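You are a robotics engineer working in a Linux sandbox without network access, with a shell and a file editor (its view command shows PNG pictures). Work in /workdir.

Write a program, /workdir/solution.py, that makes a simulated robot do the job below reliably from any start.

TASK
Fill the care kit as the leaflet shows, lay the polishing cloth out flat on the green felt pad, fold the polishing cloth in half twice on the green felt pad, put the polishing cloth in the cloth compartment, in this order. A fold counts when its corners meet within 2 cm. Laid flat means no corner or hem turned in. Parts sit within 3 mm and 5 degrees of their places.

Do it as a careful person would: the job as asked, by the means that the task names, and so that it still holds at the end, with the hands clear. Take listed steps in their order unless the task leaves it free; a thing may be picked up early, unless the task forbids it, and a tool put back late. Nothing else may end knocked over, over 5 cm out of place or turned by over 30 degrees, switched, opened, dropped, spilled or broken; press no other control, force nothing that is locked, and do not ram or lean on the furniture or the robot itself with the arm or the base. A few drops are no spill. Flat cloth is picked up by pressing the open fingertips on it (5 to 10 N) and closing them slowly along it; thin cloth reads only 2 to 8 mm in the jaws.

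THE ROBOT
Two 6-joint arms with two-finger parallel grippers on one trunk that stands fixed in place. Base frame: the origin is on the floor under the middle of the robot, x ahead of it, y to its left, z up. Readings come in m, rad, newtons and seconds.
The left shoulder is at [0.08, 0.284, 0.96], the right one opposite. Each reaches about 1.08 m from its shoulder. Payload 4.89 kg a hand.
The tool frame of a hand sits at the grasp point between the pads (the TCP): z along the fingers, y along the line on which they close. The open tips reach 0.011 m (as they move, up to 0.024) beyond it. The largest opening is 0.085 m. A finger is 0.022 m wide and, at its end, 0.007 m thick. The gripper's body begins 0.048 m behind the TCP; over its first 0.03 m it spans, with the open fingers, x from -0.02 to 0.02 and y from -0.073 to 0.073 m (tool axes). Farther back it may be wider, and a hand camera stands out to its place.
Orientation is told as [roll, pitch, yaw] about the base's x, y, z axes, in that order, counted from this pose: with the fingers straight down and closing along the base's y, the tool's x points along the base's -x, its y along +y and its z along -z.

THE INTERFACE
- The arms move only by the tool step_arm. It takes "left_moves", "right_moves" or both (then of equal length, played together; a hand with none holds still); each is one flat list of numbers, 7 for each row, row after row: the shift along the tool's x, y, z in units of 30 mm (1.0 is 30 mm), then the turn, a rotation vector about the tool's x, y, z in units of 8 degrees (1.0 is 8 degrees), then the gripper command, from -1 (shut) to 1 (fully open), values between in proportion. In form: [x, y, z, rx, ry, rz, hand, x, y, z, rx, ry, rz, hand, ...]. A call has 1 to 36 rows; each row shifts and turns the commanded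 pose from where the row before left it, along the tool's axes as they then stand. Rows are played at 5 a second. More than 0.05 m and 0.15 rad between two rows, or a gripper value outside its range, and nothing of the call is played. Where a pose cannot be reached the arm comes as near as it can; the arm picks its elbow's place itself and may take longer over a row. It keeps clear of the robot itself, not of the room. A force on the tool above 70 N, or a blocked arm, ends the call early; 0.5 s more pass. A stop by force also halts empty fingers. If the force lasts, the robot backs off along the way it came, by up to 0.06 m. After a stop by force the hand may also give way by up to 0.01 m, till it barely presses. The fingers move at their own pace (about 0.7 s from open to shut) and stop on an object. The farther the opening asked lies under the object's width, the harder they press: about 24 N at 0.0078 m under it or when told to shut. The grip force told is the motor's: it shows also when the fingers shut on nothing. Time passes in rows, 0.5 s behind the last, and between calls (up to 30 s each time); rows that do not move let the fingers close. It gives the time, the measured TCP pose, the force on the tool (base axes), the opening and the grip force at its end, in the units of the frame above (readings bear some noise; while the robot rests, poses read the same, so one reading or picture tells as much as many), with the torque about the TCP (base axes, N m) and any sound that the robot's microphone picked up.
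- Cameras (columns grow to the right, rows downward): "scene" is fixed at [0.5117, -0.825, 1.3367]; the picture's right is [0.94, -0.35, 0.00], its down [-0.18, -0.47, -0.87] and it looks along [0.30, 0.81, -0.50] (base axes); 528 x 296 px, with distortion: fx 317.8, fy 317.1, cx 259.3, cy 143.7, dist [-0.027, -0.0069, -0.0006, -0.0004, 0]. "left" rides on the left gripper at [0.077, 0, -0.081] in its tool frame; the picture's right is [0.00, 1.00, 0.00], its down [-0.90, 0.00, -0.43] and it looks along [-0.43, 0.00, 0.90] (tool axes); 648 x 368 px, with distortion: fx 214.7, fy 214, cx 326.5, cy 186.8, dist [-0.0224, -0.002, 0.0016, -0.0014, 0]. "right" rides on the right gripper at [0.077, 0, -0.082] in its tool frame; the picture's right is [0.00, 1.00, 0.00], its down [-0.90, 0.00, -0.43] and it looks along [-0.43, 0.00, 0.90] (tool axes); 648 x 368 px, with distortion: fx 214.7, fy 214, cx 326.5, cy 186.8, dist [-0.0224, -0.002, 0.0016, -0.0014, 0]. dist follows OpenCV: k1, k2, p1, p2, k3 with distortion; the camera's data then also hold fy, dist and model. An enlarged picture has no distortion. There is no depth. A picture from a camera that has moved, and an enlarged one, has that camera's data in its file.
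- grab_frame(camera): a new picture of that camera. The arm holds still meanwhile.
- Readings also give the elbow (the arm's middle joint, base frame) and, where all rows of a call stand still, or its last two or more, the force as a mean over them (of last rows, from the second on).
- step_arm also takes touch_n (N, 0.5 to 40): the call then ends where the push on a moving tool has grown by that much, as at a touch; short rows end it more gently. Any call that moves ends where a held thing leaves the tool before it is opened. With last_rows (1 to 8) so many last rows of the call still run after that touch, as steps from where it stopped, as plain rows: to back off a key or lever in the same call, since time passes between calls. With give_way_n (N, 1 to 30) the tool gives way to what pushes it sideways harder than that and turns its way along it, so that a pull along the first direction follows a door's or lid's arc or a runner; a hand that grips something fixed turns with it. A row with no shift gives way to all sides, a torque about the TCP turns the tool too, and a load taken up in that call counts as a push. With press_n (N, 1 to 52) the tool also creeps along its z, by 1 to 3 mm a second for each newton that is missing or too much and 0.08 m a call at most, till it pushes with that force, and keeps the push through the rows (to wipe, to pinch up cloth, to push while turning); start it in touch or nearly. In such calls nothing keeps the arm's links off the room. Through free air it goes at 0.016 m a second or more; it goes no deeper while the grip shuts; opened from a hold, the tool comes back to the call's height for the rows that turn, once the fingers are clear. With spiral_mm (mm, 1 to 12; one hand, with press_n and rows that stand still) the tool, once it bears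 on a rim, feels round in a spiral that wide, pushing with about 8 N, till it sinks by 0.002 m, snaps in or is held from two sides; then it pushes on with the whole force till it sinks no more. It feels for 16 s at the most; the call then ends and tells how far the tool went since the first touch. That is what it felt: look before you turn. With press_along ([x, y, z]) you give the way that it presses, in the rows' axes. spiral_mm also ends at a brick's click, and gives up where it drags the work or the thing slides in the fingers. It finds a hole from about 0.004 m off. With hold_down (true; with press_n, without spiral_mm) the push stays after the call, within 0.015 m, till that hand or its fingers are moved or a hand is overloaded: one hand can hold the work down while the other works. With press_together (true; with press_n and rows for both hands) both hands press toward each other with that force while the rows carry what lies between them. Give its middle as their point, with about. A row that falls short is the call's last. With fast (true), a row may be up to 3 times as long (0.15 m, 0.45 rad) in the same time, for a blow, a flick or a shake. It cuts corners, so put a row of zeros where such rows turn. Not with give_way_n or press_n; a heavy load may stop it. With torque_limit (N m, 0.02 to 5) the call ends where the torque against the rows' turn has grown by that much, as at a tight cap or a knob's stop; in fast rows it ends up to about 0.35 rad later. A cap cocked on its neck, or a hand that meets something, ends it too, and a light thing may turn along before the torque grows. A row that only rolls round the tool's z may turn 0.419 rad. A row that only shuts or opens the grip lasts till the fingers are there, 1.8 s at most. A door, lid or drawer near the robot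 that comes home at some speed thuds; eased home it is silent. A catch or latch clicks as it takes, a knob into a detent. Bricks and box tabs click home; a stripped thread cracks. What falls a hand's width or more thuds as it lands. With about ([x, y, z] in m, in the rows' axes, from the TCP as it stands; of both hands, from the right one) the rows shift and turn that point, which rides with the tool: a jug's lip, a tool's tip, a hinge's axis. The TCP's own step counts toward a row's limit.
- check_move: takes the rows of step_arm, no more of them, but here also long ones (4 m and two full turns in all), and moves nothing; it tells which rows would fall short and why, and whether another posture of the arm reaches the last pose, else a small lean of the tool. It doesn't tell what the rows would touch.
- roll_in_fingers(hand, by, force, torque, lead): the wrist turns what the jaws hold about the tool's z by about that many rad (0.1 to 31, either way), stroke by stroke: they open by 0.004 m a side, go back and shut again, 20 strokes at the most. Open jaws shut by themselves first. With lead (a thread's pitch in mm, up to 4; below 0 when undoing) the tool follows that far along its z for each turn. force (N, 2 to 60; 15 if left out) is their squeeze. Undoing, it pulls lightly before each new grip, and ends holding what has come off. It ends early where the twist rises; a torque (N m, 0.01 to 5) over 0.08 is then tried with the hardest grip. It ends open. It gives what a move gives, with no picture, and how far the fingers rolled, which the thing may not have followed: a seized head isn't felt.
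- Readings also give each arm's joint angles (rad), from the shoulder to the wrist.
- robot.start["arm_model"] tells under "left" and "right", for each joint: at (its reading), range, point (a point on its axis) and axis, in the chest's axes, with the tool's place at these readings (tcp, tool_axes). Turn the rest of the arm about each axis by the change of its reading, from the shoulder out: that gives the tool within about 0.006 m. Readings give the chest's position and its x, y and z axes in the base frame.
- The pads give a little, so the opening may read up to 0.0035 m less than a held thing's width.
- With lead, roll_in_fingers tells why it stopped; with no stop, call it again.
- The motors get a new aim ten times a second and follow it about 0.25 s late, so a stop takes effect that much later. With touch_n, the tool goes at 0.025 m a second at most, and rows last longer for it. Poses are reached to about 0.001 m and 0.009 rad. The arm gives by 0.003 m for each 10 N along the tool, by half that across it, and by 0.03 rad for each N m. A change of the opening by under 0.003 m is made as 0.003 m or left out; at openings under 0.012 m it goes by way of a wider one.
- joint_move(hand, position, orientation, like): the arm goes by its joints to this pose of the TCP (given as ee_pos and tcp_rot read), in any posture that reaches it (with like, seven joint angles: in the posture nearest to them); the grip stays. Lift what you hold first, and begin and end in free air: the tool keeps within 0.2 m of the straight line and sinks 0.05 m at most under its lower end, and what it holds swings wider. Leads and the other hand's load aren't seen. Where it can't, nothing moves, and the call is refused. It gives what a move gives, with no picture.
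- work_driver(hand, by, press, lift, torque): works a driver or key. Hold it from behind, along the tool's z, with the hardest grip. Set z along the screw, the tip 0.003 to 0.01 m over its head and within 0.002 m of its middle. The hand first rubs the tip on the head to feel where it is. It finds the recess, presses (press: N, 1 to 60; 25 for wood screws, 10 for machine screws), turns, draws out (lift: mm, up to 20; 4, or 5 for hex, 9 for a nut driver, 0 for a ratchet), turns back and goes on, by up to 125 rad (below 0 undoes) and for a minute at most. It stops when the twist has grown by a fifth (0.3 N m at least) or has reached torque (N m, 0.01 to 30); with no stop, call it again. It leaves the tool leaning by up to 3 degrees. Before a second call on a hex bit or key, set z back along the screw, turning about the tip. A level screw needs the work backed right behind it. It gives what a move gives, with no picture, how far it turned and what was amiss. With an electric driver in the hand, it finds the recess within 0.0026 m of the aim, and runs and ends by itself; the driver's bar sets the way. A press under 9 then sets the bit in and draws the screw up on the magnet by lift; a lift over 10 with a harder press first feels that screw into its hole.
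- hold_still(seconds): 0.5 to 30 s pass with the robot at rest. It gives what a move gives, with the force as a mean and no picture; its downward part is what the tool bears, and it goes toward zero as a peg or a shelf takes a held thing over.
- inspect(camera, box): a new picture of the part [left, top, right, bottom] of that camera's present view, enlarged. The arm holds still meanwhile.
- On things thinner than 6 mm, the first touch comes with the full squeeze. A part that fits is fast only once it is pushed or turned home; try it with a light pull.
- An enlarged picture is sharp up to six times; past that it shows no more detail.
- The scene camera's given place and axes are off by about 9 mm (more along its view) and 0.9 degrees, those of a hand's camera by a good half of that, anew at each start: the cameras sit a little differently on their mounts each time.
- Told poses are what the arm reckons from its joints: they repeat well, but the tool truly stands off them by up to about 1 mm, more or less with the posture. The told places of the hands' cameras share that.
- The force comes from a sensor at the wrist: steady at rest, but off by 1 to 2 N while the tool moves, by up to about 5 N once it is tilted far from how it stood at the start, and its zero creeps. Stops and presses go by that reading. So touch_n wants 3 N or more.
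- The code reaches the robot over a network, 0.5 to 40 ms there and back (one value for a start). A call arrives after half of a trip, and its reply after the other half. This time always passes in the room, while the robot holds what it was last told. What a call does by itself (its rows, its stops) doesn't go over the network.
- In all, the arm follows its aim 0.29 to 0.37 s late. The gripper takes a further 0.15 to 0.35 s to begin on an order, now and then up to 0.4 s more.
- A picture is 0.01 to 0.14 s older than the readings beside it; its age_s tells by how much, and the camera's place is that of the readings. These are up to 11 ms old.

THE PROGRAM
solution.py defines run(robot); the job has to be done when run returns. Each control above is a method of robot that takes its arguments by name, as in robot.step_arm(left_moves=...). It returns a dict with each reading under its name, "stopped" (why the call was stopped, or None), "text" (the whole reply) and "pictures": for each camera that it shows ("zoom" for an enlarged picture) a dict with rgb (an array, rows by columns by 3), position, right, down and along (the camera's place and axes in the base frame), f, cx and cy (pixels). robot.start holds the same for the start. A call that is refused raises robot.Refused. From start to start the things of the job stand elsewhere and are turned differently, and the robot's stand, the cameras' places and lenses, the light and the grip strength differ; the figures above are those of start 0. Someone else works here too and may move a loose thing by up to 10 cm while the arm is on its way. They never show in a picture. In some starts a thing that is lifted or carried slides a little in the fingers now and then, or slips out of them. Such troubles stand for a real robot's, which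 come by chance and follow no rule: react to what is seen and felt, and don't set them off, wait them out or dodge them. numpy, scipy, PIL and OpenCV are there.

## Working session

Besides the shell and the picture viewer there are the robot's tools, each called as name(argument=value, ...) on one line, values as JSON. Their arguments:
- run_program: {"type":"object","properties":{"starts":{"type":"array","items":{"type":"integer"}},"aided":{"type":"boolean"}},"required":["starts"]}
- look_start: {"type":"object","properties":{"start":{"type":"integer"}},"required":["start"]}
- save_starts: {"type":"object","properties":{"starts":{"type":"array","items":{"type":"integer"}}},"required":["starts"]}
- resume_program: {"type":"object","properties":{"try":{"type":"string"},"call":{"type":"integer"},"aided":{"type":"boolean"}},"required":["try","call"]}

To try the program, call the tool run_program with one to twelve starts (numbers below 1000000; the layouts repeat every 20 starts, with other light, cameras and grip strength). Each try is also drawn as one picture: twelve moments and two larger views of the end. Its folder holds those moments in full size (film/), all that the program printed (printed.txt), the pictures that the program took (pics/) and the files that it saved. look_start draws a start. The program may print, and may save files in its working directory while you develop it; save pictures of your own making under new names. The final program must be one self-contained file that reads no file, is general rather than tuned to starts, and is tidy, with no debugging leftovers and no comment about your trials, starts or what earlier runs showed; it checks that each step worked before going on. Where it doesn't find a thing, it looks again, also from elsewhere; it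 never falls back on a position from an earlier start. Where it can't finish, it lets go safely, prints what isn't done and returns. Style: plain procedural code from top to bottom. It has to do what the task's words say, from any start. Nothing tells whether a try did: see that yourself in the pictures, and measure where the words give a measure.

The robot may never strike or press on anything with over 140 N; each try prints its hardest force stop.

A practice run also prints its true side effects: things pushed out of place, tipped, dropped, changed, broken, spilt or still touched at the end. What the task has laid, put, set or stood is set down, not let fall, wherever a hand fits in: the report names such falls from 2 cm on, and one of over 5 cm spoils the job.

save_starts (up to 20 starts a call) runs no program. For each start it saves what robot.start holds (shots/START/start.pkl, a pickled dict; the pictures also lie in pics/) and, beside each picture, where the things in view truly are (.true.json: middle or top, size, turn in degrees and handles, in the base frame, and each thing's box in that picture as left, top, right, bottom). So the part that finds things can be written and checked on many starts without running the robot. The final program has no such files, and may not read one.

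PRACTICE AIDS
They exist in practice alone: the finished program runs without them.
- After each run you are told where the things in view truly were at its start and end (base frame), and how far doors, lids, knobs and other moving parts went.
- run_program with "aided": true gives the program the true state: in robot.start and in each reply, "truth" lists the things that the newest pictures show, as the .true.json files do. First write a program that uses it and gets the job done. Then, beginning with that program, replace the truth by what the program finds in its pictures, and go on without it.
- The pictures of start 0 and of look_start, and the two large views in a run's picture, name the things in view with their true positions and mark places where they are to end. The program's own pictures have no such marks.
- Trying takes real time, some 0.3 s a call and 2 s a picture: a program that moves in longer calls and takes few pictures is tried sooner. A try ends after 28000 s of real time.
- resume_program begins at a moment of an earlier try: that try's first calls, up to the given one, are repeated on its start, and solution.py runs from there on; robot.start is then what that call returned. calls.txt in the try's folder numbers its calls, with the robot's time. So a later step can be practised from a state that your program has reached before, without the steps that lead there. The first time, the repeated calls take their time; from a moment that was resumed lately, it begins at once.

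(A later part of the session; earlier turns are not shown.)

```bash
cd /workdir && ls && wc -l src/* dev/* | tail -60 && cat src/00_head.py src/10_motion.py
```

```text
__pycache__
dev
mk.sh
mont.py
pics
runs
shots
solution.py
src
stack.py
start0
tab.py
v
    14 dev/e10.py
    22 dev/e11.py
    15 dev/e12.py
     7 dev/e13.py
    21 dev/e14.py
    16 dev/e15.py
    23 dev/e16.py
    20 dev/e17.py
    18 dev/e18.py
     9 dev/e19.py
    25 dev/e2.py
    16 dev/e20.py
    14 dev/e21.py
    16 dev/e22.py
    18 dev/e23.py
    17 dev/e3.py
    27 dev/e4.py
    24 dev/e5.py
    15 dev/e6.py
    17 dev/e7.py
    16 dev/e8.py
    17 dev/e9.py
   167 dev/fold_flip_v1.py
    17 dev/k1.py
    19 dev/k2.py
    14 dev/k3.py
    13 dev/k4.py
    15 dev/kin.py
     1 dev/lg.sh
    12 dev/m1.py
    15 dev/m4.py
    12 dev/mm.py
     9 dev/mp.py
    21 dev/off.py
    17 dev/r_chk.py
    16 dev/r_cloth.py
    24 dev/r_draws.py
     8 dev/r_f.py
    22 dev/r_kit.py
    18 dev/r_p.py
     3 dev/r_spread.py
    22 dev/r_stow.py
    22 dev/r_stow.tpl
    14 dev/r_w.py
     9 dev/st.py
    19 dev/t1.py
     9 dev/t10.py
    10 dev/t11.py
    48 dev/t2.py
    21 dev/t3.py
    19 dev/t4.py
    21 dev/t5.py
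    17 dev/t6.py
    19 dev/t7.py
    13 dev/t7b.py
    15 dev/t8.py
    18 dev/t9.py
     1 dev/v.sh
    10 dev/vis.py
  2889 total
"""Fill the care kit, lay the polishing cloth flat, fold it twice and put it in its compartment."""
import cv2
import numpy as np
from scipy import ndimage
from scipy.spatial import ConvexHull
from scipy.spatial.transform import Rotation

HANDS = ("left", "right")
UP = np.array([0.0, 0.0, 1.0])
QUARTER = np.pi / 2

# What the robot knows at the moment: last readings, grip commands, camera corrections, things found.
S = {}


def vec(*values):
    return np.array(values, float)


def unit(v):
    return v / (np.linalg.norm(v) + 1e-12)


def heading(angle):
    return vec(np.cos(angle), np.sin(angle), 0)


def bearing(v):
    return float(np.arctan2(v[1], v[0]))


def wrap(angle, period=2 * np.pi):
    return (angle + period / 2) % period - period / 2


def turn(angle):
    return Rotation.from_rotvec([0, 0, angle]).as_matrix()


def at_height(p, z):
    return vec(p[0], p[1], z)


def apart(a, b):
    return float(np.hypot(a[0] - b[0], a[1] - b[1]))


# ---------------------------------------------------------------- moving the arms
#
# A pose is [x, y, z, yaw, lean x, lean y]: the place of the shut fingertips, the turn of the hand
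# about its fingers, and the way in which the fingers are tipped from straight down (rad).

FINGERS_DOWN = np.diag([-1.0, 1.0, -1.0])
TIP = 0.023
WIDEST = 0.085
LONGEST_STRETCH = 0.80


def pose(tip, yaw=0.0, lean=(0.0, 0.0)):
    return vec(tip[0], tip[1], tip[2], yaw, lean[0], lean[1])


def shifted(q, by):
    return q + np.r_[by, 0, 0, 0]


def tool_axes(q):
    return Rotation.from_rotvec([q[5], -q[4], 0]).as_matrix() @ turn(q[3]) @ FINGERS_DOWN


def tip_shortfall(width):
    """How far open fingertips stay behind the place of shut ones."""
    return 0.013 * (width / WIDEST) ** 2.7


def finger_boxes(width):
    """One finger and its half of the gripper's body, as boxes in the tool's axes, from the shut tip."""
    end, half = -tip_shortfall(width), width / 2
    return [((-0.011, half, end - 0.012), (0.011, half + 0.008, end)),
            ((-0.011, half, end - 0.039), (0.011, half + 0.013, end - 0.012)),
            ((-0.014, half, end - 0.057), (0.014, half + 0.027, end - 0.036)),
            ((-0.020, 0.4 * half + 0.003, -0.087), (0.020, 0.5 * half + 0.053, end - 0.058)),
            ((-0.020, 0.0, -0.100), (0.020, 0.047, -0.071))]


def pose_of(tip, axes):
    lean = unit(axes[:2, 2]) * np.arccos(np.clip(-axes[2, 2], -1, 1))
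    return pose(tip, bearing((tool_axes(pose(tip, 0, lean)) @ FINGERS_DOWN).T @ -axes[:, 0]), lean)


def here(hand):
    axes = Rotation.from_euler("xyz", S["now"][hand + "_tcp_rot"]).as_matrix() @ FINGERS_DOWN
    q = pose_of(vec(*S["now"][hand + "_ee_pos"]) + TIP * axes[:, 2], axes)
    outward = arm_plane(hand, q[:3] - 0.265 * axes[:, 2])
    q[3] = outward + wrap(q[3] - outward)
    return q


def opening(hand):
    return S["now"][hand + "_width"]


def arm_plane(hand, wrist):
    """Bearing of the plane in which the arm bends when its wrist is at this point."""
    out = wrist - S["base"][hand]
    side = 0.134 if hand == "left" else -0.134
    return bearing(out) + np.arcsin(np.clip(side / np.hypot(out[0], out[1]), -1, 1))


def stretch(hand, q):
    """Distance that upper arm and forearm have to span for a pose."""
    along = tool_axes(q)[:, 2]
    wrist = q[:3] - 0.265 * along
    across = heading(arm_plane(hand, wrist) + QUARTER)
    span = wrist - 0.1 * unit(np.cross(along, across)) - S["base"][hand]
    return np.linalg.norm(span - across * (span @ across))


def reachable(hand, tip, yaw=0.0, lean=(0.0, 0.0)):
    """The pose, with the fingers tipped outward no more than the arm's reach demands."""
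    outward = unit((tip - S["base"][hand])[:2])
    for extra in np.arange(0, 1.0, 0.02):
        q = pose(tip, yaw, np.add(lean, extra * outward))
        if stretch(hand, q) < LONGEST_STRETCH:
            break
    return q


def rows_between(a, b, count, width):
    rows = []
    points = [a + (b - a) * k / count for k in range(count + 1)]
    for p, q in zip(points, points[1:]):
        was, will = tool_axes(p), tool_axes(q)
        shift = was.T @ (q[:3] - TIP * will[:, 2] - p[:3] + TIP * was[:, 2])
        spin = Rotation.from_matrix(was.T @ will).as_rotvec()
        grip = np.clip(2 * width / WIDEST - 1, -1, 1)
        rows.append([float(v) for v in (*shift / 0.03, *spin / np.radians(8), grip)])
    return rows


def follow(ways, step=0.04, widths=None, **options):
    """Play poses for one hand or, in step, for both. Returns whether the last ones were reached."""
    rows = {hand: [] for hand in ways}
    last = {hand: here(hand) for hand in ways}
    for k in range(len(next(iter(ways.values())))):
        count = 1
        for hand, way in ways.items():
            change = way[k] - last[hand]
            turning = abs(change[3]) + np.linalg.norm(change[4:])
            count = max(count, np.ceil(np.linalg.norm(change[:3]) / step), np.ceil(turning / 0.14))
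        for hand, way in ways.items():
            if widths is not None:
                S["grip"][hand] = widths[k]
            rows[hand] += rows_between(last[hand], way[k], int(count), S["grip"][hand])
            last[hand] = way[k]
    for first in range(0, len(next(iter(rows.values()))), 36):
        moves = {hand + "_moves": sum(rows[hand][first:first + 36], []) for hand in ways}
        S["now"] = S["robot"].step_arm(**moves, **options)
        if S["now"]["stopped"] or "reach" in S["now"]["text"] or "would meet" in S["now"]["text"]:
            break
    return not S["now"]["stopped"] and all(
        np.linalg.norm(here(hand)[:3] - last[hand][:3]) < 0.012 for hand in ways)


def move(hand, *way, step=0.04, width=None, **options):
    if width is not None:
        S["grip"][hand] = width
    return follow({hand: way}, step, **options)


def settle(hand, q):
    """Take out what the arm still lags behind a pose."""
    if np.linalg.norm(here(hand)[:3] - q[:3]) > 0.0014:
        move(hand, q)


def set_grip(hands, width):
    follow({hand: [here(hand)] * 2 for hand in hands}, widths=[width] * 2)


def touched():
    return "as was asked" in (S["now"]["stopped"] or "")


def begin(robot):
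    start = robot.start
    chest = vec(*start["chest position"])
    S.clear()
    S.update(robot=robot, now=start, grey={}, mount={}, grip={}, base={}, camera={})
    for hand in HANDS:
        S["mount"][hand] = np.zeros(6)
        S["grip"][hand] = opening(hand)
        S["base"][hand] = chest + start["arm_model"][hand]["point"][0]
        q, pic = here(hand), start["pictures"][hand]
        view = np.column_stack([pic["right"], pic["down"], pic["along"]])
        lens = {key: pic[key] for key in ("f", "fy", "cx", "cy", "dist") if key in pic}
        S["camera"][hand] = (tool_axes(q).T @ (pic["position"] - q[:3]), tool_axes(q).T @ view, lens, pic["rgb"].shape)
```

```bash
cd /workdir && cat src/20_vision.py src/30_find.py
```

```text
# ---------------------------------------------------------------- pictures and geometry

# How far a hand camera may sit off its told place (m) and axes (rad).
MOUNT_SPREAD = vec(0.003, 0.003, 0.008, 0.006, 0.006, 0.006)

# Colours as ranges of log(red / green), log(green / blue) and log(brightness), against the table's grey.
TONES = {
    "felt": ((-2.0, -0.13), (-0.1, 0.6), (-1.0, 2.0)),
    "pine": ((-0.04, 0.22), (0.10, 0.50), (0.45, 3.0)),
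    "beech": ((0.06, 0.32), (0.17, 0.48), (0.55, 3.0)),
    "cork": ((0.17, 0.42), (0.27, 0.60), (0.45, 3.0)),
    "yellow": ((-0.10, 0.30), (0.33, 3.0), (0.15, 3.0)),
    "brown": ((0.28, 1.00), (0.33, 2.0), (-0.3, 0.80)),
    "red": ((0.50, 2.00), (-0.02, 0.40), (-0.2, 2.0)),
    "black": ((-0.20, 0.25), (-0.20, 0.28), (-4.0, -0.55)),
    "cloth": ((0.02, 0.45), (0.28, 3.0), (-0.9, 3.0)),
    "table": ((-0.10, 0.12), (-0.10, 0.12), (-0.9, 0.45)),
}


def aimed(pic, mount):
    """The picture with its camera's place and axes corrected by a mount error."""
    axes = np.column_stack([pic["right"], pic["down"], pic["along"]])
    focal = vec(pic["f"], pic.get("fy", pic["f"]))
    return dict(pic, eye=pic["position"] + axes @ mount[:3], focal=focal,
                axes=axes @ Rotation.from_rotvec(mount[3:]).as_matrix())


def distorted(pic, xy):
    k1, k2, p1, p2, k3 = pic.get("dist", (0, 0, 0, 0, 0))
    x, y = xy[..., 0], xy[..., 1]
    r2 = np.minimum(x * x + y * y, 4.0)
    k = 1 + r2 * (k1 + r2 * (k2 + r2 * k3))
    return np.stack([x * k + 2 * p1 * x * y + p2 * (r2 + 2 * x * x),
                     y * k + 2 * p2 * x * y + p1 * (r2 + 2 * y * y)], -1)


def project(pic, points):
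    local = (points - pic["eye"]) @ pic["axes"]
    xy = local[..., :2] / np.maximum(local[..., 2:], 1e-3)
    return distorted(pic, xy) * pic["focal"] + (pic["cx"], pic["cy"])


def rays(pic, pixels):
    seen = (np.asarray(pixels, float) - (pic["cx"], pic["cy"])) / pic["focal"]
    xy = seen
    for _ in range(6):
        xy = xy + seen - distorted(pic, xy)
    return np.concatenate([xy, np.ones_like(xy[..., :1])], -1) @ pic["axes"].T


def on_level(pic, pixels, z):
    """Where the lines of sight through these pixels meet the height z."""
    ray = rays(pic, pixels)
    return pic["eye"] + ray * ((z - pic["eye"][2]) / np.minimum(ray[..., 2], -1e-3))[..., None]


def sample(pic, image, points):
    pixels = project(pic, points).astype(np.float32)
    flat = pixels.reshape(-1, pixels.shape[-2], 2)
    values = cv2.remap(image, flat[..., 0], flat[..., 1], cv2.INTER_LINEAR)
    return values.reshape(pixels.shape[:-1] + image.shape[2:])


def grid(centre, half, z, cell):
    """Points of a level square; rows run along x and columns along y."""
    steps = np.arange(-round(half / cell), round(half / cell) + 1) * cell
    x, y = np.meshgrid(centre[0] + steps, centre[1] + steps, indexing="ij")
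    return np.stack([x, y, np.full_like(x, z)], -1)


def box_corners(low, high):
    return np.array([(x, y, z) for x in (low[0], high[0]) for y in (low[1], high[1]) for z in (low[2], high[2])])


def blot(pic, mask, points):
    pixels = np.clip(project(pic, points), -5000, 5000)
    cv2.fillConvexPoly(mask, cv2.convexHull(np.round(pixels).astype(np.int32)), 0)


def prepared(pic, hand, q, width):
    """A hand camera's picture, with its colours balanced and a mask of what the fingers leave free."""
    pic = aimed(pic, S["mount"][hand])
    free = np.ones(pic["rgb"].shape[:2], np.float32)
    for low, high in finger_boxes(width):
        for side in (1, -1):
            corners = box_corners(np.subtract(low, 0.003), np.add(high, 0.003)) * (1, side, 1)
            blot(pic, free, q[:3] + corners @ tool_axes(q).T)
    colour = cv2.GaussianBlur(pic["rgb"].astype(np.float32), (0, 0), 0.7) + 4
    light = colour.mean(-1)
    dim = (free > 0) & (light > 30) & (light < 140)
    if hand not in S["grey"]:
        plain = dim & (np.ptp(colour, axis=-1) < 0.3 * light) & (colour[..., 1] < 1.12 * colour[..., 0])
        S["grey"][hand] = np.median(colour[plain], 0)
    relative = np.log(colour / S["grey"][hand])
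    tones = np.dstack([relative[..., 0] - relative[..., 1], relative[..., 1] - relative[..., 2], relative.max(-1)])
    plain = dim & (np.abs(tones[..., :2]).max(-1) < 0.08)
    level = np.median(tones[..., 2][plain]) if plain.mean() > 0.03 else 0.0
    tones[..., 2] -= level
    burnt_out = colour[..., :2] > 250
    tones[..., :2] = np.where(burnt_out, np.maximum(tones[..., :2], (0.08, 0.14)), tones[..., :2])
    balanced = np.exp(relative - level).astype(np.float32)
    return dict(pic, free=free, tones=tones.astype(np.float32), balanced=balanced, hand=hand)


def likeness(pic, tone):
    """For each pixel, from 0 to 1, how well it has this colour."""
    low, high = np.transpose(TONES[tone])
    inside = np.minimum(pic["tones"] - low, high - pic["tones"]) / (0.06, 0.08, 0.2)
    return np.clip(inside.min(-1) + 0.5, 0, 1).astype(np.float32)


def mix(pic, red, green, blue):
    return pic["balanced"] @ np.float32((red, green, blue))


def look(hand, at=None, size=None):
    """A picture from a hand; with a point and a size (m), an enlarged one of that place."""
    if at is None:
        pic = S["robot"].grab_frame(camera=hand)["pictures"][hand]
    else:
        q = here(hand)
        axes = tool_axes(q)
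        eye, view, lens, (rows, columns, _) = S["camera"][hand]
        camera = dict(lens, position=q[:3] + axes @ eye)
        camera.update(zip(("right", "down", "along"), (axes @ view).T))
        camera = aimed(camera, S["mount"][hand])
        rim = project(camera, at + size / 2 * np.array([heading(a) for a in np.arange(8) * np.pi / 4]))
        low = np.clip(rim.min(0), 0, (columns - 60, rows - 40))
        high = np.clip(rim.max(0), low + (60, 40), (columns, rows))
        pic = S["robot"].inspect(camera=hand, box=[int(v) for v in (*low, *high)])["pictures"]["zoom"]
    return prepared(pic, hand, here(hand), opening(hand))


def plan_view(pics, tone, centre, half, heights, cell, unseen=0.0, strict=False):
    """Map of where a colour stands at these heights; if strict, in every picture that sees the place."""
    least, total, count = 1.0, 0.0, 0
    for pic in pics:
        image = np.dstack([likeness(pic, tone) * pic["free"], pic["free"]])
        layer = np.mean([sample(pic, image, grid(centre, half, z, cell)) for z in heights], 0)
        seen = layer[..., 1] > 0.45
        share = layer[..., 0] / np.maximum(layer[..., 1], 0.85)
        least, total, count = np.minimum(least, np.where(seen, share, 1)), total + seen * share, count + seen
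    mean = total / np.maximum(count, 1)
    return np.where(count > 0, (least + mean) / 2 if strict else mean, unseen)


def best_match(plan, centre, cell, size, yaws, border, allowed=None):
    """Where a disc (size: diameter) or rectangle (size: two sides) stands out best on a map."""
    reach = int((np.linalg.norm(size) / 2 + border) / cell) + 2
    local = grid((0, 0), reach * cell, 0, cell)
    best = (-1.0, None, 0.0)
    for yaw in yaws:
        if np.size(size) == 1:
            beyond = np.linalg.norm(local, axis=-1) - size / 2
        else:
            beyond = (np.abs(local @ turn(yaw))[..., :2] - np.divide(size, 2)).max(-1)
        inside, ring = beyond < 0, (beyond > 0) & (beyond < border)
        kernel = (inside / inside.sum() - ring / ring.sum()).astype(np.float32)
        score = cv2.filter2D(plan.astype(np.float32), -1, kernel, borderType=cv2.BORDER_CONSTANT)
        if allowed is not None:
            score[~allowed] = -1
        index = np.unravel_index(score.argmax(), score.shape)
        if score[index] > best[0]:
            best = (float(score[index]), centre[:2] + (vec(*index) - plan.shape[0] // 2) * cell, yaw)
    return best


def snap(pic, image, points, normals, reach):
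    """Along each normal, the offset at which the image falls most steeply, and by how much."""
    offsets = np.linspace(-reach, reach, 41)
    lines = points[:, None] + offsets[None, :, None] * normals[:, None]
    profile = sample(pic, image, lines)
    pixel = np.linalg.norm(points - pic["eye"], axis=1).mean() / pic["focal"][0]
    slope = -ndimage.gaussian_filter1d(profile, max(1.0, 0.7 * pixel / (reach / 20)), order=1, mode="nearest")
    best = np.clip(slope.argmax(1), 1, 39)
    index = np.arange(len(points))
    before, peak, after = slope[index, best - 1], slope[index, best], slope[index, best + 1]
    fine = np.clip(0.5 * (before - after) / np.minimum(before - 2 * peak + after, -1e-9), -1, 1)
    span = int(np.clip(2.5 * pixel / (reach / 20), 4, 15))
    fall = profile[index, np.maximum(best - span, 0)] - profile[index, np.minimum(best + span, 40)]
    usable = (sample(pic, pic["free"], lines).min(1) > 0.99) & (best > 1) & (best < 39)
    return offsets[best] + fine * reach / 20, np.where(usable, fall, 0.0)


def rectangle_edges(centre, size, z, spacing=0.008, margin=0.004):
    """Points along a level rectangle, with their outward normals."""
    points, normals = [], []
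    for k in range(4):
        out, along = heading(k * QUARTER), heading((k + 1) * QUARTER)
        half = size[(k + 1) % 2] / 2 - margin
        for t in np.linspace(-half, half, int(2 * half / spacing) + 2):
            points.append(at_height(centre, z) + out * size[k % 2] / 2 + along * t)
            normals.append(out)
    return np.array(points), np.array(normals)


def circle_edges(centre, diameter, z, count=24):
    normals = np.array([heading(a) for a in np.arange(count) * 2 * np.pi / count])
    return at_height(centre, z) + normals * diameter / 2, normals


def placed(place, points):
    """Points of a thing that stands at place = [x, y, z, yaw], in the base frame."""
    return place[:3] + points @ turn(place[3]).T


def block_outline(pic, place, size, spacing=0.008):
    """The edges of a block that stand out against the table: its top's far ones and its foot's near ones."""
    points, normals = rectangle_edges((0, 0), size, size[2], spacing)
    facing = ((pic["eye"] - placed(place, points)) * (normals @ turn(place[3]).T)).sum(1) > 0
    points[facing, 2] = 0
    return points, normals


def fit_edges(pics, place, model, reaches, free=(0, 1, 3), calibrate=False):
    """Move a thing's model till its edges lie on those in the pictures.

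    model(pic, place) lists (image, points, normals, least fall) in the thing's own frame. With
    calibrate, the camera's mount error is fitted as well. Returns the place and the share of
    the edge points that were met.
    """
    place, free, hand = np.array(place, float), list(free), pics[0]["hand"]
    mount, met = S["mount"][hand], 0.0
    for reach in reaches:
        found, asked = [], 0
        for pic in pics:
            pic = aimed(pic, mount)
            for image, points, normals, least in model(pic, place):
                world, outward = placed(place, points), normals @ turn(place[3]).T
                offset, fall = snap(pic, image, world, outward, reach)
                good = fall > least
                asked += (sample(pic, pic["free"], world[None])[0] > 0.99).sum()
                pixels = project(pic, world + offset[:, None] * outward)
                found.append((pic, points[good], normals[good], pixels[good]))
        if sum(len(f[1]) for f in found) < 8:
            return place, 0.0

        def misfit(x):
            trial = place.copy()
            trial[free] = x[:len(free)]
            out = []
            for pic, points, normals, pixels in found:
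                world = placed(trial, points)
                seen = on_level(aimed(pic, x[len(free):] if calibrate else mount), pixels, world[:, 2])
                out.append(((seen - world) * (normals @ turn(trial[3]).T)).sum(1))
            return np.concatenate(out)

        x = np.r_[place[free], mount] if calibrate else place[free]
        prior = np.r_[np.zeros(len(free)), 0.0015 / MOUNT_SPREAD][:len(x)]
        error = misfit(x)
        slopes = np.column_stack([(misfit(x + 1e-4 * e) - error) / 1e-4 for e in np.eye(len(x))])
        change = np.zeros(len(x))
        for scale in np.geomspace(reach, max(reach / 8, 0.0005), 8):
            weight = 1 / (1 + ((error + slopes @ change) / scale) ** 2) ** 2
            normal = slopes.T @ (slopes * weight[:, None]) + np.diag(prior ** 2 + 1e-6)
            change = -np.linalg.solve(normal, slopes.T @ (weight * error) + prior ** 2 * x)
        x = x + change
        place[free] = x[:len(free)]
        mount = x[len(free):] if calibrate else mount
        met = (np.abs(misfit(x)) < 0.0012).sum() / max(asked, 1)
    S["mount"][hand] = mount
    return place, met


# ---------------------------------------------------------------- the pad, the tray and the parts

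PAD_SIZE = (0.346, 0.346, 0.003)
TRAY_SIZE = (0.202, 0.342, 0.034)
TRAY_FLOOR = 0.006
TRAY_PLATE = 0.022
TRAY_WALL = 0.006
COMPARTMENT = vec(0, 0.07, TRAY_FLOOR)
TRAY_BAYS = (((0, 0.07), (0.19, 0.19)), ((0, -0.098), (0.19, 0.134)))
PLAY = 0.002

# The parts in the leaflet's order. size: diameter or sides; shape: heights with the share of that size
# there; shown: the rings of that shape that bear its colour; tone: that colour, and the heights at
# which to look for it; hold: height of the fingertips on the part; width: what the jaws close on.
STICK = dict(size=0.018, shape=((0, 1), (0.052, 1), (0.062, 0.67)), shown=(0, 1, 2),
             levels=(0.010, 0.020, 0.030, 0.040, 0.050), hold=0.034, width=0.018)
PARTS = {
    "wax tin": dict(size=0.056, shape=((0, 1), (0.023, 1), (0.030, 1)), shown=(1, 2),
                    tone="yellow", levels=(0.030,), hold=0.019, width=0.056),
    "cork block": dict(size=(0.080, 0.050), shape=((0, 1), (0.030, 1)), shown=(0, 1),
                       tone="cork", levels=(0.030,), hold=0.019, width=0.050),
    "wax brush": dict(size=0.044, shape=((0, 1), (0.021, 1), (0.032, 1), (0.036, 0.64), (0.060, 0.64)), shown=(1, 2),
                      tone="beech", levels=(0.022, 0.032), hold=0.041, width=0.028),
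    "oil bottle": dict(size=0.034, shape=((0, 1), (0.061, 1), (0.075, 0.62), (0.091, 0.62)), shown=(0, 1),
                       tone="brown", levels=(0.056, 0.064), hold=0.040, width=0.034),
    "red wax stick": dict(STICK, tone="red"),
    "yellow wax stick": dict(STICK, tone="yellow"),
    "black wax stick": dict(STICK, tone="black"),
}

for _part in PARTS.values():
    _part["height"] = _part["shape"][-1][0]

# For each colour, how well a part has to stand out, and the mix of red, green and blue that shows its edge.
LEAST_MATCH = {"yellow": 0.25, "cork": 0.45, "beech": 0.4, "brown": 0.15, "red": 0.25, "black": 0.15}
EDGE_MIX = {"yellow": (1, 0, -0.6), "cork": (1, 0, -0.6), "beech": (1, 0, -0.6), "brown": (2, 0, -1.7),
            "red": (2, -2, 0), "black": (-0.6, -0.6, -0.6)}

# The pockets in the tray's own frame.
POCKETS = {
    "wax tin": (0.058, -0.070), "cork block": (-0.030, -0.068), "wax brush": (0.060, -0.135),
    "oil bottle": (0.004, -0.135), "red wax stick": (-0.076, -0.151),
    "yellow wax stick": (-0.076, -0.113), "black wax stick": (-0.043, -0.132),
}


def outline(size, z, centre=(0, 0)):
    if np.size(size) == 1:
        return circle_edges(centre, size, z, 32)
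    return rectangle_edges(centre, size, z, spacing=0.006)


def pad_model(pic, place):
    return [(mix(pic, -1, 1, 0), *block_outline(pic, place, PAD_SIZE), 0.08)]


def tray_model(pic, place):
    """The tray's outline where it is plain to see, the inner edges of its rims and its empty pockets."""
    wood = mix(pic, 1, 0, 0)
    points, normals = block_outline(pic, place, TRAY_SIZE)
    toward = (pic["eye"] - place[:3]) @ turn(place[3]) - points
    side_face = TRAY_SIZE[2] * (toward * normals).sum(1) / toward[:, 2]
    plain = (side_face < 0.0005) | (side_face > 0.012)
    edges = [(wood, points[plain], normals[plain], 0.3)]
    edges += [(-wood, *rectangle_edges(centre, size, TRAY_SIZE[2]), 0.15) for centre, size in TRAY_BAYS]
    for name, centre in S["pockets"].items():
        if name not in S["packed"]:
            edges.append((-wood, *outline(np.add(PARTS[name]["size"], PLAY), TRAY_PLATE, centre), 0.09))
    return edges


def find_pad(pic, table):
    """The pad's place, from one picture; its known size tells the table's height."""
    centre, cell = pic["eye"][:2] + (0.2, 0), 0.004
    for _ in range(2):
        plan = plan_view([pic], "felt", centre, 0.6, [table], cell, unseen=0.35)
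        score, spot, yaw = best_match(plan, centre, cell, PAD_SIZE[:2], np.radians(range(-30, 31, 3)), 0.03)
        if score < 0.45:
            return None
        place, met = fit_edges([pic], vec(*spot, table, yaw), pad_model, (0.02, 0.01, 0.005), (0, 1, 2, 3))
        table = place[2]
    return place if met > 0.35 else None


def table_ends(pics, start, way, across):
    """How far the table's top goes on from a point, along lines that lie side by side."""
    ahead = np.arange(0.008, 0.6, 0.001)
    lines = start + across[:, None, None] * np.cross(UP, way) + ahead[None, :, None] * way
    ends = []
    for pic in pics:
        seen = sample(pic, pic["free"], lines) > 0.99
        top = seen & (sample(pic, likeness(pic, "table"), lines) > 0.5)
        beyond = ndimage.binary_opening(seen & ~top, np.ones((1, 5)))
        room = ndimage.binary_opening(~top, np.ones((1, 90)), border_value=1)
        edge = (beyond & room)[:, 1:] & top[:, :-1]
        ends += list(ahead[1:][edge.argmax(1)][edge.any(1)])
    return np.median(ends) if len(ends) > 8 else None


def find_tray(pics, near, half):
    cell, z = 0.003, S["table"] + TRAY_SIZE[2]
    plan = plan_view(pics, "pine", near, half + 0.22, [z], cell, unseen=0.4)
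    allowed = np.abs(grid((0, 0), half + 0.22, 0, cell)).max(-1) < half
    score, spot, yaw = best_match(plan, near, cell, TRAY_SIZE[:2], np.radians(range(-45, 46, 3)), 0.02, allowed)
    fits = [fit_edges(pics, vec(*spot, S["table"], yaw + flip), tray_model, (0.016, 0.008, 0.004, 0.003))
            for flip in (0, np.pi)]
    place, met = max(fits, key=lambda fit: fit[1])
    return place if score > 0.3 and met > 0.3 else None


def part_rings(name, rings=None, margin=0.0):
    """Points round a part at close heights, in its own frame, with their outward normals."""
    part = PARTS[name]
    heights, shares = np.transpose([part["shape"][k] for k in rings] if rings else part["shape"])
    levels = np.unique(np.r_[heights, np.arange(heights[0], heights[-1], 0.006)])
    found = [outline(np.multiply(part["size"], np.interp(z, heights, shares)) + 2 * margin, z) for z in levels]
    return np.concatenate([f[0] for f in found]), np.concatenate([f[1] for f in found])


def part_points(name, place, margin=0.0):
    return placed(place, part_rings(name, margin=margin)[0])


def without(pics, shapes):
    """The pictures with these convex things masked out."""
    pics = [dict(pic, free=pic["free"].copy()) for pic in pics]
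    for pic in pics:
        for points in shapes:
            blot(pic, pic["free"], points)
    return pics


def tray_points(margin=0.0):
    half = np.divide(TRAY_SIZE, 2) + margin
    return placed(S["tray"], box_corners((-half[0], -half[1], 0), (half[0], half[1], TRAY_SIZE[2])))


def foot_height(spot):
    on_pad = np.abs((at_height(spot, 0) - S["pad"][:3]) @ turn(S["pad"][3]))[:2].max() < PAD_SIZE[0] / 2
    return S["table"] + on_pad * PAD_SIZE[2]


def match_part(pics, name, centre, half, cell=0.002, foot=None):
    """The best place for an upright part near a point, and how well it stands out there."""
    part = PARTS[name]
    span = half + np.max(part["size"])
    slim = np.max(part["size"]) < 0.02
    heights = (foot or S["table"]) + vec(*part["levels"])
    plan = plan_view(pics, part["tone"], centre, span, heights, cell, strict=slim)
    cells = grid(centre, span, 0, cell)
    allowed = np.abs(cells[..., :2] - centre[:2]).max(-1) <= half
    allowed &= (cells[..., 0] > S["edge"]) & (cells[..., 1] > S["end"])
    yaws = [0.0] if np.size(part["size"]) == 1 else np.radians(range(-90, 90, 6))
    score, spot, yaw = best_match(plan, centre, cell, part["size"], yaws, 0.008, allowed)
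    return score, None if spot is None else vec(*spot, foot or foot_height(spot), yaw)


def part_model(name):
    points, normals = part_rings(name, PARTS[name]["shown"])

    def model(pic, place):
        pixels = project(pic, placed(place, points))
        hull = ConvexHull(pixels).equations
        depth = -(pixels @ hull[:, :2].T + hull[:, 2]).max(1)
        on_outline = depth < 0.0002 * pic["focal"][0] / np.linalg.norm(place[:3] - pic["eye"])
        return [(mix(pic, *EDGE_MIX[PARTS[name]["tone"]]), points[on_outline], normals[on_outline], 0.15)]
    return model


def fit_part(pic, name, place):
    free = (0, 1) if np.size(PARTS[name]["size"]) == 1 else (0, 1, 3)
    return fit_edges([pic], place, part_model(name), (0.006, 0.003, 0.002), free)


def pocket_place(name):
    return vec(*placed(S["tray"], vec(*S["pockets"][name], TRAY_FLOOR)), S["tray"][3])


def packed_shapes(margin=0.003):
    return [part_points(name, pocket_place(name), margin) for name in S["packed"]]


def loose_shapes(but=None, margin=0.003):
    return [part_points(name, place, margin) for name, place in S["loose"].items() if name != but]


def other_things(name):
    """What to mask out when looking for a part; for a black one also the shadows round the others' feet."""
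    shapes = [tray_points(0.003)] + packed_shapes() + loose_shapes(name)
    if PARTS[name]["tone"] == "black":
        wide = [tray_points(0.012)] + loose_shapes(name, 0.012)
        shapes += [points[points[:, 2] < S["table"] + 0.005] for points in wide]
    return shapes


def spot_parts(pics, centre, half):
    """Note where the loose parts stand, the large ones first so that they are not taken for small ones."""
    S["loose"] = {}
    for name in PARTS:
        if name not in S["packed"]:
            score, place = match_part(without(pics, other_things(name)), name, centre, half)
            if score > LEAST_MATCH[PARTS[name]["tone"]]:
                S["loose"][name] = place


def parts_unmoved(pic):
    """Refine the places of the loose parts in a picture. False if one of them has gone from its place."""
    for name, place in S["loose"].items():
        masked = without([pic], other_things(name))[0]
        if sample(masked, masked["free"], part_points(name, place)[None]).mean() > 0.6:
            score, found = match_part([masked], name, place, 0.03, 0.001)
            if score < 0.8 * LEAST_MATCH[PARTS[name]["tone"]]:
                return False
            S["loose"][name] = found
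    return True
```

```bash
cd /workdir && cat src/35_survey.py src/40_kit.py
```

```text
# ---------------------------------------------------------------- getting to know the bench

TOUCH_GAP = 0.0016


class Stuck(Exception):
    """The job cannot go on."""


def view_pose(hand, place, x, y, z, yaw=0.0, lean=0.0):
    return reachable(hand, placed(place, vec(x, y, z)), place[3] + yaw, lean * heading(place[3])[:2])


def park(hand):
    """Take a hand up and off to its own side."""
    q = here(hand)
    high = max(q[2], S["table"] + 0.2)
    side = S["pad"][1] + (0.36 if hand == "left" else -0.5)
    move(hand, reachable(hand, at_height(q, high), q[3]), pose(vec(S["edge"], side, S["table"] + 0.25)), step=0.048)


def sight_pad():
    pic = prepared(S["robot"].start["pictures"]["left"], "left", here("left"), opening("left"))
    for y, lean in ((0.2, (0, 0)), (0.3, (0.3, -0.3)), (0.4, (0.3, 0.3))):
        pad = find_pad(pic, 0.75)
        if pad is not None:
            return pad
        move("left", pose(vec(0.65, y, 1.1), 0, lean), width=0)
        pic = look("left")
    raise Stuck("the felt pad was not found")


def feel_table():
    """The table's height, from a touch on the pad."""
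    spot = placed(S["pad"], vec(-0.06, 0.05, 0))
    move("left", pose(spot + 0.04 * UP), step=0.048)
    move("left", pose(spot - 0.05 * UP), step=0.005, touch_n=3)
    if not touched():
        raise Stuck("the felt pad is not where it was seen")
    return here("left")[2] - PAD_SIZE[2] - TOUCH_GAP


def sight_tray(near, hidden=lambda: []):
    """The tray's place, seen from above a point or else from both sides of it."""
    for aside in (0.0, -0.15, 0.15):
        move("right", view_pose("right", vec(*near[:2], S["table"], 0), -0.15, aside, 0.24, 0, -0.1), step=0.048)
        tray = find_tray(without([look("right")], hidden()), near, 0.25)
        if tray is not None:
            return tray
    raise Stuck("the tray was not found")


def overview(aside=0.0):
    """Two pictures of the table's front part, from which the loose parts are placed."""
    pics = []
    tray = vec(*S["tray"][:3], 0)
    for y in sorted((0.08, -0.22), key=lambda y: abs(tray[1] + y - here("right")[1])):
        q = view_pose("right", tray, -0.15 + abs(aside), y + aside, 0.22, 3 * aside, -0.2)
        move("right", q, step=0.048, width=0)
        pics.append(look("right"))
    if S["end"] is None:
        start = vec(S["edge"] + 0.12, tray[1] - 0.18, S["table"])
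        end = table_ends(pics, start, vec(0, -1, 0), np.linspace(-0.1, 0.1, 21))
        S["end"] = start[1] - (end or 0.4)
    spot_parts(pics, tray[:3] + (-0.08, -0.05, 0), 0.45)


def survey():
    """Find the pad, the table and the tray, and with them how the hand cameras truly sit."""
    S.update(packed=[], loose={}, pockets=POCKETS, end=None)
    S["pad"] = sight_pad()
    move("left", view_pose("left", S["pad"], -0.06, 0, 0.24), step=0.048, width=0)
    S["grey"].clear()
    pics = {"left": [look("left")], "right": []}
    again = find_pad(pics["left"][0], S["pad"][2])
    S["pad"] = S["pad"] if again is None else again
    S["pad"][2] = S["table"] = feel_table()
    move("left", shifted(here("left"), 0.1 * UP), step=0.048)
    S["grip"]["right"] = 0
    S["tray"] = sight_tray(S["pad"][:3] + (0.05, -0.4, 0))
    for left, right in (((-0.04, 0.02, 0.22, 1.4), (-0.03, -0.10, 0.13, 1.4)),
                        ((-0.08, 0.10, 0.12, 0, 0.5), (-0.06, -0.08, 0.24, 0, 0.45)),
                        ((-0.04, 0.00, 0.22, -1.5), (-0.03, -0.13, 0.13, -1.4))):
        follow({"left": [view_pose("left", S["pad"], *left)], "right": [view_pose("right", S["tray"], *right)]}, 0.048)
        for hand in HANDS:
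            pics[hand].append(look(hand))
    S["pad"] = fit_edges(pics["left"], S["pad"], pad_model, (0.02, 0.008, 0.004), calibrate=True)[0]
    S["tray"] = fit_edges(pics["right"], S["tray"], tray_model, (0.016, 0.008, 0.004, 0.003), calibrate=True)[0]
    rim = placed(S["pad"], vec(-PAD_SIZE[0] / 2, 0, 0))
    corrected = [aimed(pic, S["mount"]["left"]) for pic in pics["left"]]
    margin = table_ends(corrected, rim, vec(-1, 0, 0), np.linspace(-0.15, 0.15, 31))
    if margin is None:
        raise Stuck("the table's front edge was not found")
    S["edge"] = rim[0] - margin
    park("left")


# ---------------------------------------------------------------- filling the kit

CAMERA_BOX = ((0.02, 0.0, -0.14), (0.10, 0.035, -0.09))
HOVER = 0.118
POCKET_DEPTH = TRAY_PLATE - TRAY_FLOOR


def tray_rims():
    """Points on the tops of the tray's walls and of its divider."""
    rims = [rectangle_edges((0, 0), np.subtract(TRAY_SIZE[:2], 2 * inset), z, 0.004, 0)[0]
            for inset in (0, TRAY_WALL) for z in (TRAY_SIZE[2], TRAY_SIZE[2] - 0.006)]
    divider = [(x, y, TRAY_SIZE[2]) for x in np.arange(-0.096, 0.097, 0.004) for y in (-0.031, -0.025)]
    return placed(S["tray"], np.concatenate(rims + [divider]))


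def obstacles(but=None):
    return np.concatenate([tray_rims()] + packed_shapes(0) + loose_shapes(but, 0))


def clearance(q, width, points, more=()):
    """The least gap between these points and the hand."""
    local = (points[np.linalg.norm(points[:, :2] - q[:2], axis=1) < 0.13] - q[:3]) @ tool_axes(q)
    local[:, 1] = np.abs(local[:, 1])
    gap = 0.05
    for low, high in (*finger_boxes(width), CAMERA_BOX, *more):
        out = np.maximum(low - local, local - high)
        gap = (np.linalg.norm(np.maximum(out, 0), axis=1) + np.minimum(out.max(1), 0)).min(initial=gap)
    return gap


def grasp_pose(name, place, grasp):
    """The hand's pose on a part that stands at a place. It leans only in the plane of the pads."""
    yaw = place[3] + grasp["turn"]
    height = PARTS[name]["hold"] + 0.011 * abs(np.sin(grasp["lean"])) - tip_shortfall(grasp["width"])
    return pose(place[:3] + grasp["along"] * heading(yaw) + height * UP, yaw, grasp["lean"] * heading(yaw)[:2])


def within_reach(q):
    outward = arm_plane("right", q[:3])
    return abs(q[3] - outward) < 2.9 and all(stretch("right", shifted(q, z * UP)) < LONGEST_STRETCH for z in (0, 0.1))


def plan_grasp(name, goal):
    """The grasp, and the turns of the part at both ends, that leave the fingers the most room."""
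    part, place, near = PARTS[name], S["loose"][name], obstacles(but=name)
    if np.size(part["size"]) == 1:
        kinds = [dict(turn=0.0, along=0.0, width=part["width"])]
        starts, ends = np.radians(range(-130, 131, 10)), goal[3] + np.radians(range(-100, 101, 5))
    else:
        kinds = [dict(turn=0.0, along=a, width=part["size"][1]) for a in (0, -0.012, 0.012, -0.022, 0.022)]
        kinds += [dict(turn=QUARTER, along=0.0, width=part["size"][0])]
        starts, ends = wrap(place[3], np.pi) + np.pi * vec(-1, 0, 1), goal[3] + np.pi * vec(-1, 0)
    options = []
    for kind in kinds:
        for end in ends:
            for lean in np.arange(0, 0.45, 0.03) * np.sign(np.cos(end + kind["turn"] - arm_plane("right", goal[:3]))):
                grasp = dict(kind, lean=lean, end=end - goal[3])
                q = grasp_pose(name, vec(*goal[:3], end), grasp)
                if within_reach(q) and abs(q[3]) < 2:
                    room = clearance(q, kind["width"] + 0.005, near)
                    worth = min(room, 0.004) - 0.0004 * abs(q[3]) - 0.004 * abs(lean) - 0.05 * abs(kind["along"])
                    options.append((worth - 0.003 * (kind["width"] > 0.07), room, grasp))
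                    break
    best = None
    for worth, room, grasp in sorted(options, key=lambda option: -option[0])[:8]:
        for start in starts:
            for spare in (0.02, 0.012):
                trial = dict(grasp, start=start, open=min(grasp["width"] + spare, WIDEST))
                q = grasp_pose(name, vec(*place[:3], start), trial)
                if within_reach(q):
                    gap = clearance(q, trial["open"], near)
                    total = worth + min(gap, 0.008) + 0.1 * spare - 0.0005 * abs(start - goal[3] - grasp["end"])
                    if best is None or total > best[0]:
                        best = (total, dict(trial, room=min(room, gap)))


def start_place(name, grasp):
    place = S["loose"][name]
    is_round = np.size(PARTS[name]["size"]) == 1
    return vec(*place[:3], grasp["start"] + (0 if is_round else wrap(place[3] - grasp["start"], np.pi)))


def rise(hand, z):
    q = here(hand)
    if q[2] < z - 0.005:
        move(hand, shifted(q, (z - q[2]) * UP))


def pick_part(name, goal):
    """Take hold of a part. Returns the grasp, or None if the part was not where it had been seen."""
    grasp = plan_grasp(name, goal)
    for _ in range(3):
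        if grasp is None:
            return None
        seen = S["loose"][name]
        q = grasp_pose(name, start_place(name, grasp), grasp)
        move("right", shifted(q, (S["table"] + HOVER - q[2]) * UP), step=0.048, width=grasp["open"])
        pic = look("right", seen[:3] + 0.03 * UP, 0.24)
        if not parts_unmoved(pic):
            return None
        S["loose"][name], met = fit_part(without([pic], loose_shapes(but=name))[0], name, S["loose"][name])
        if met < 0.35:
            return None
        q = grasp_pose(name, start_place(name, grasp), grasp)
        if apart(seen, S["loose"][name]) < 0.012 and \
                clearance(q, grasp["open"], obstacles(but=name)) > min(grasp["room"], 0.004) - 0.002:
            break
        grasp = plan_grasp(name, goal)
    else:
        return None
    clear = shifted(q, (PARTS[name]["height"] - PARTS[name]["hold"] + 0.012) * UP)
    move("right", clear)
    move("right", q, step=0.005, touch_n=5)
    if S["now"]["stopped"]:
        return None
    settle("right", q)
    set_grip(["right"], 0)
    if abs(opening("right") - grasp["width"] + 0.001) > 0.004:
        set_grip(["right"], grasp["open"])
        return None
    return grasp


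def held_place(name, grasp):
    """Where the part in the right hand is, going by the hand's pose."""
    q = here("right")
    yaw = q[3] - grasp["turn"]
    return vec(*(q[:3] - grasp_pose(name, vec(0, 0, 0, yaw), grasp)[:3]), yaw)


def carry_part(name, grasp, q):
    """Bring the held part over a pose, no higher than what stands on the way demands."""
    part, start, near = PARTS[name], here("right"), obstacles(but=name)
    half = np.max(part["size"]) / 2 + abs(grasp["along"])
    load = ((-half, 0, -0.03), (half, half, part["hold"] + half * abs(grasp["lean"])))
    for lift in np.arange(0.042, 0.12, 0.006):
        a, b = (shifted(p, (start[2] + lift - p[2]) * UP) for p in (start, q))
        if min(clearance(a + (b - a) * k, grasp["width"], near, [load]) for k in np.linspace(0.1, 0.9, 25)) > 0.006:
            break
    return move("right", a, step=0.02) and move("right", b, step=0.03)


def tray_unmoved(pic, hidden=()):
    """Whether the tray, which lies loose, is still at its place."""
    masked = without([pic], packed_shapes() + loose_shapes() + list(hidden))
    place, met = fit_edges(masked, S["tray"], tray_model, (0.005, 0.003, 0.002))
    return met > 0.5 and apart(place, S["tray"]) < 0.005


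def seat_part(name, grasp):
    """Lower the held part into its pocket, feeling for the pocket if it lands on the rim."""
    goal = pocket_place(name) + (0, 0, 0, grasp["end"])
    q = grasp_pose(name, goal, grasp)
    above = shifted(q, (POCKET_DEPTH + 0.007) * UP)
    move("right", above, step=0.02)
    settle("right", above)
    move("right", shifted(q, -0.003 * UP), step=0.003, touch_n=4)
    if here("right")[2] - q[2] > 0.6 * POCKET_DEPTH:
        down = tool_axes(q).T @ -UP
        move("right", here("right"), press_n=8, spiral_mm=4, press_along=[float(v) for v in down])
    if here("right")[2] - q[2] > 0.003:
        move("right", shifted(here("right"), (q[2] - 0.002 - here("right")[2]) * UP), step=0.003, touch_n=6)
    return here("right")[2] - q[2] < 0.6 * POCKET_DEPTH and opening("right") > grasp["width"] - 0.006


def pack_part(name):
    grasp = pick_part(name, pocket_place(name))
    if grasp is None:
        return False
    del S["loose"][name]
    goal = pocket_place(name) + (0, 0, 0, grasp["end"])
    if carry_part(name, grasp, grasp_pose(name, goal, grasp)):
        def in_hand():
            return [part_points(name, held_place(name, grasp), 0.006)]
        if not tray_unmoved(look("right", goal[:3], 0.26), in_hand()):
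            S["tray"] = sight_tray(S["tray"][:3], in_hand)
            carry_part(name, grasp, grasp_pose(name, pocket_place(name) + (0, 0, 0, grasp["end"]), grasp))
        if seat_part(name, grasp):
            S["packed"].append(name)
    set_grip(["right"], grasp["width"] + 0.005)
    return name in S["packed"]


def fill_kit():
    overview()
    for name in PARTS:
        for attempt in range(4):
            if attempt or name not in S["loose"]:
                overview((0, 0, 0.06, -0.06)[attempt])
            done = name in S["loose"] and pack_part(name)
            rise("right", S["table"] + HOVER)
            if done:
                break
```

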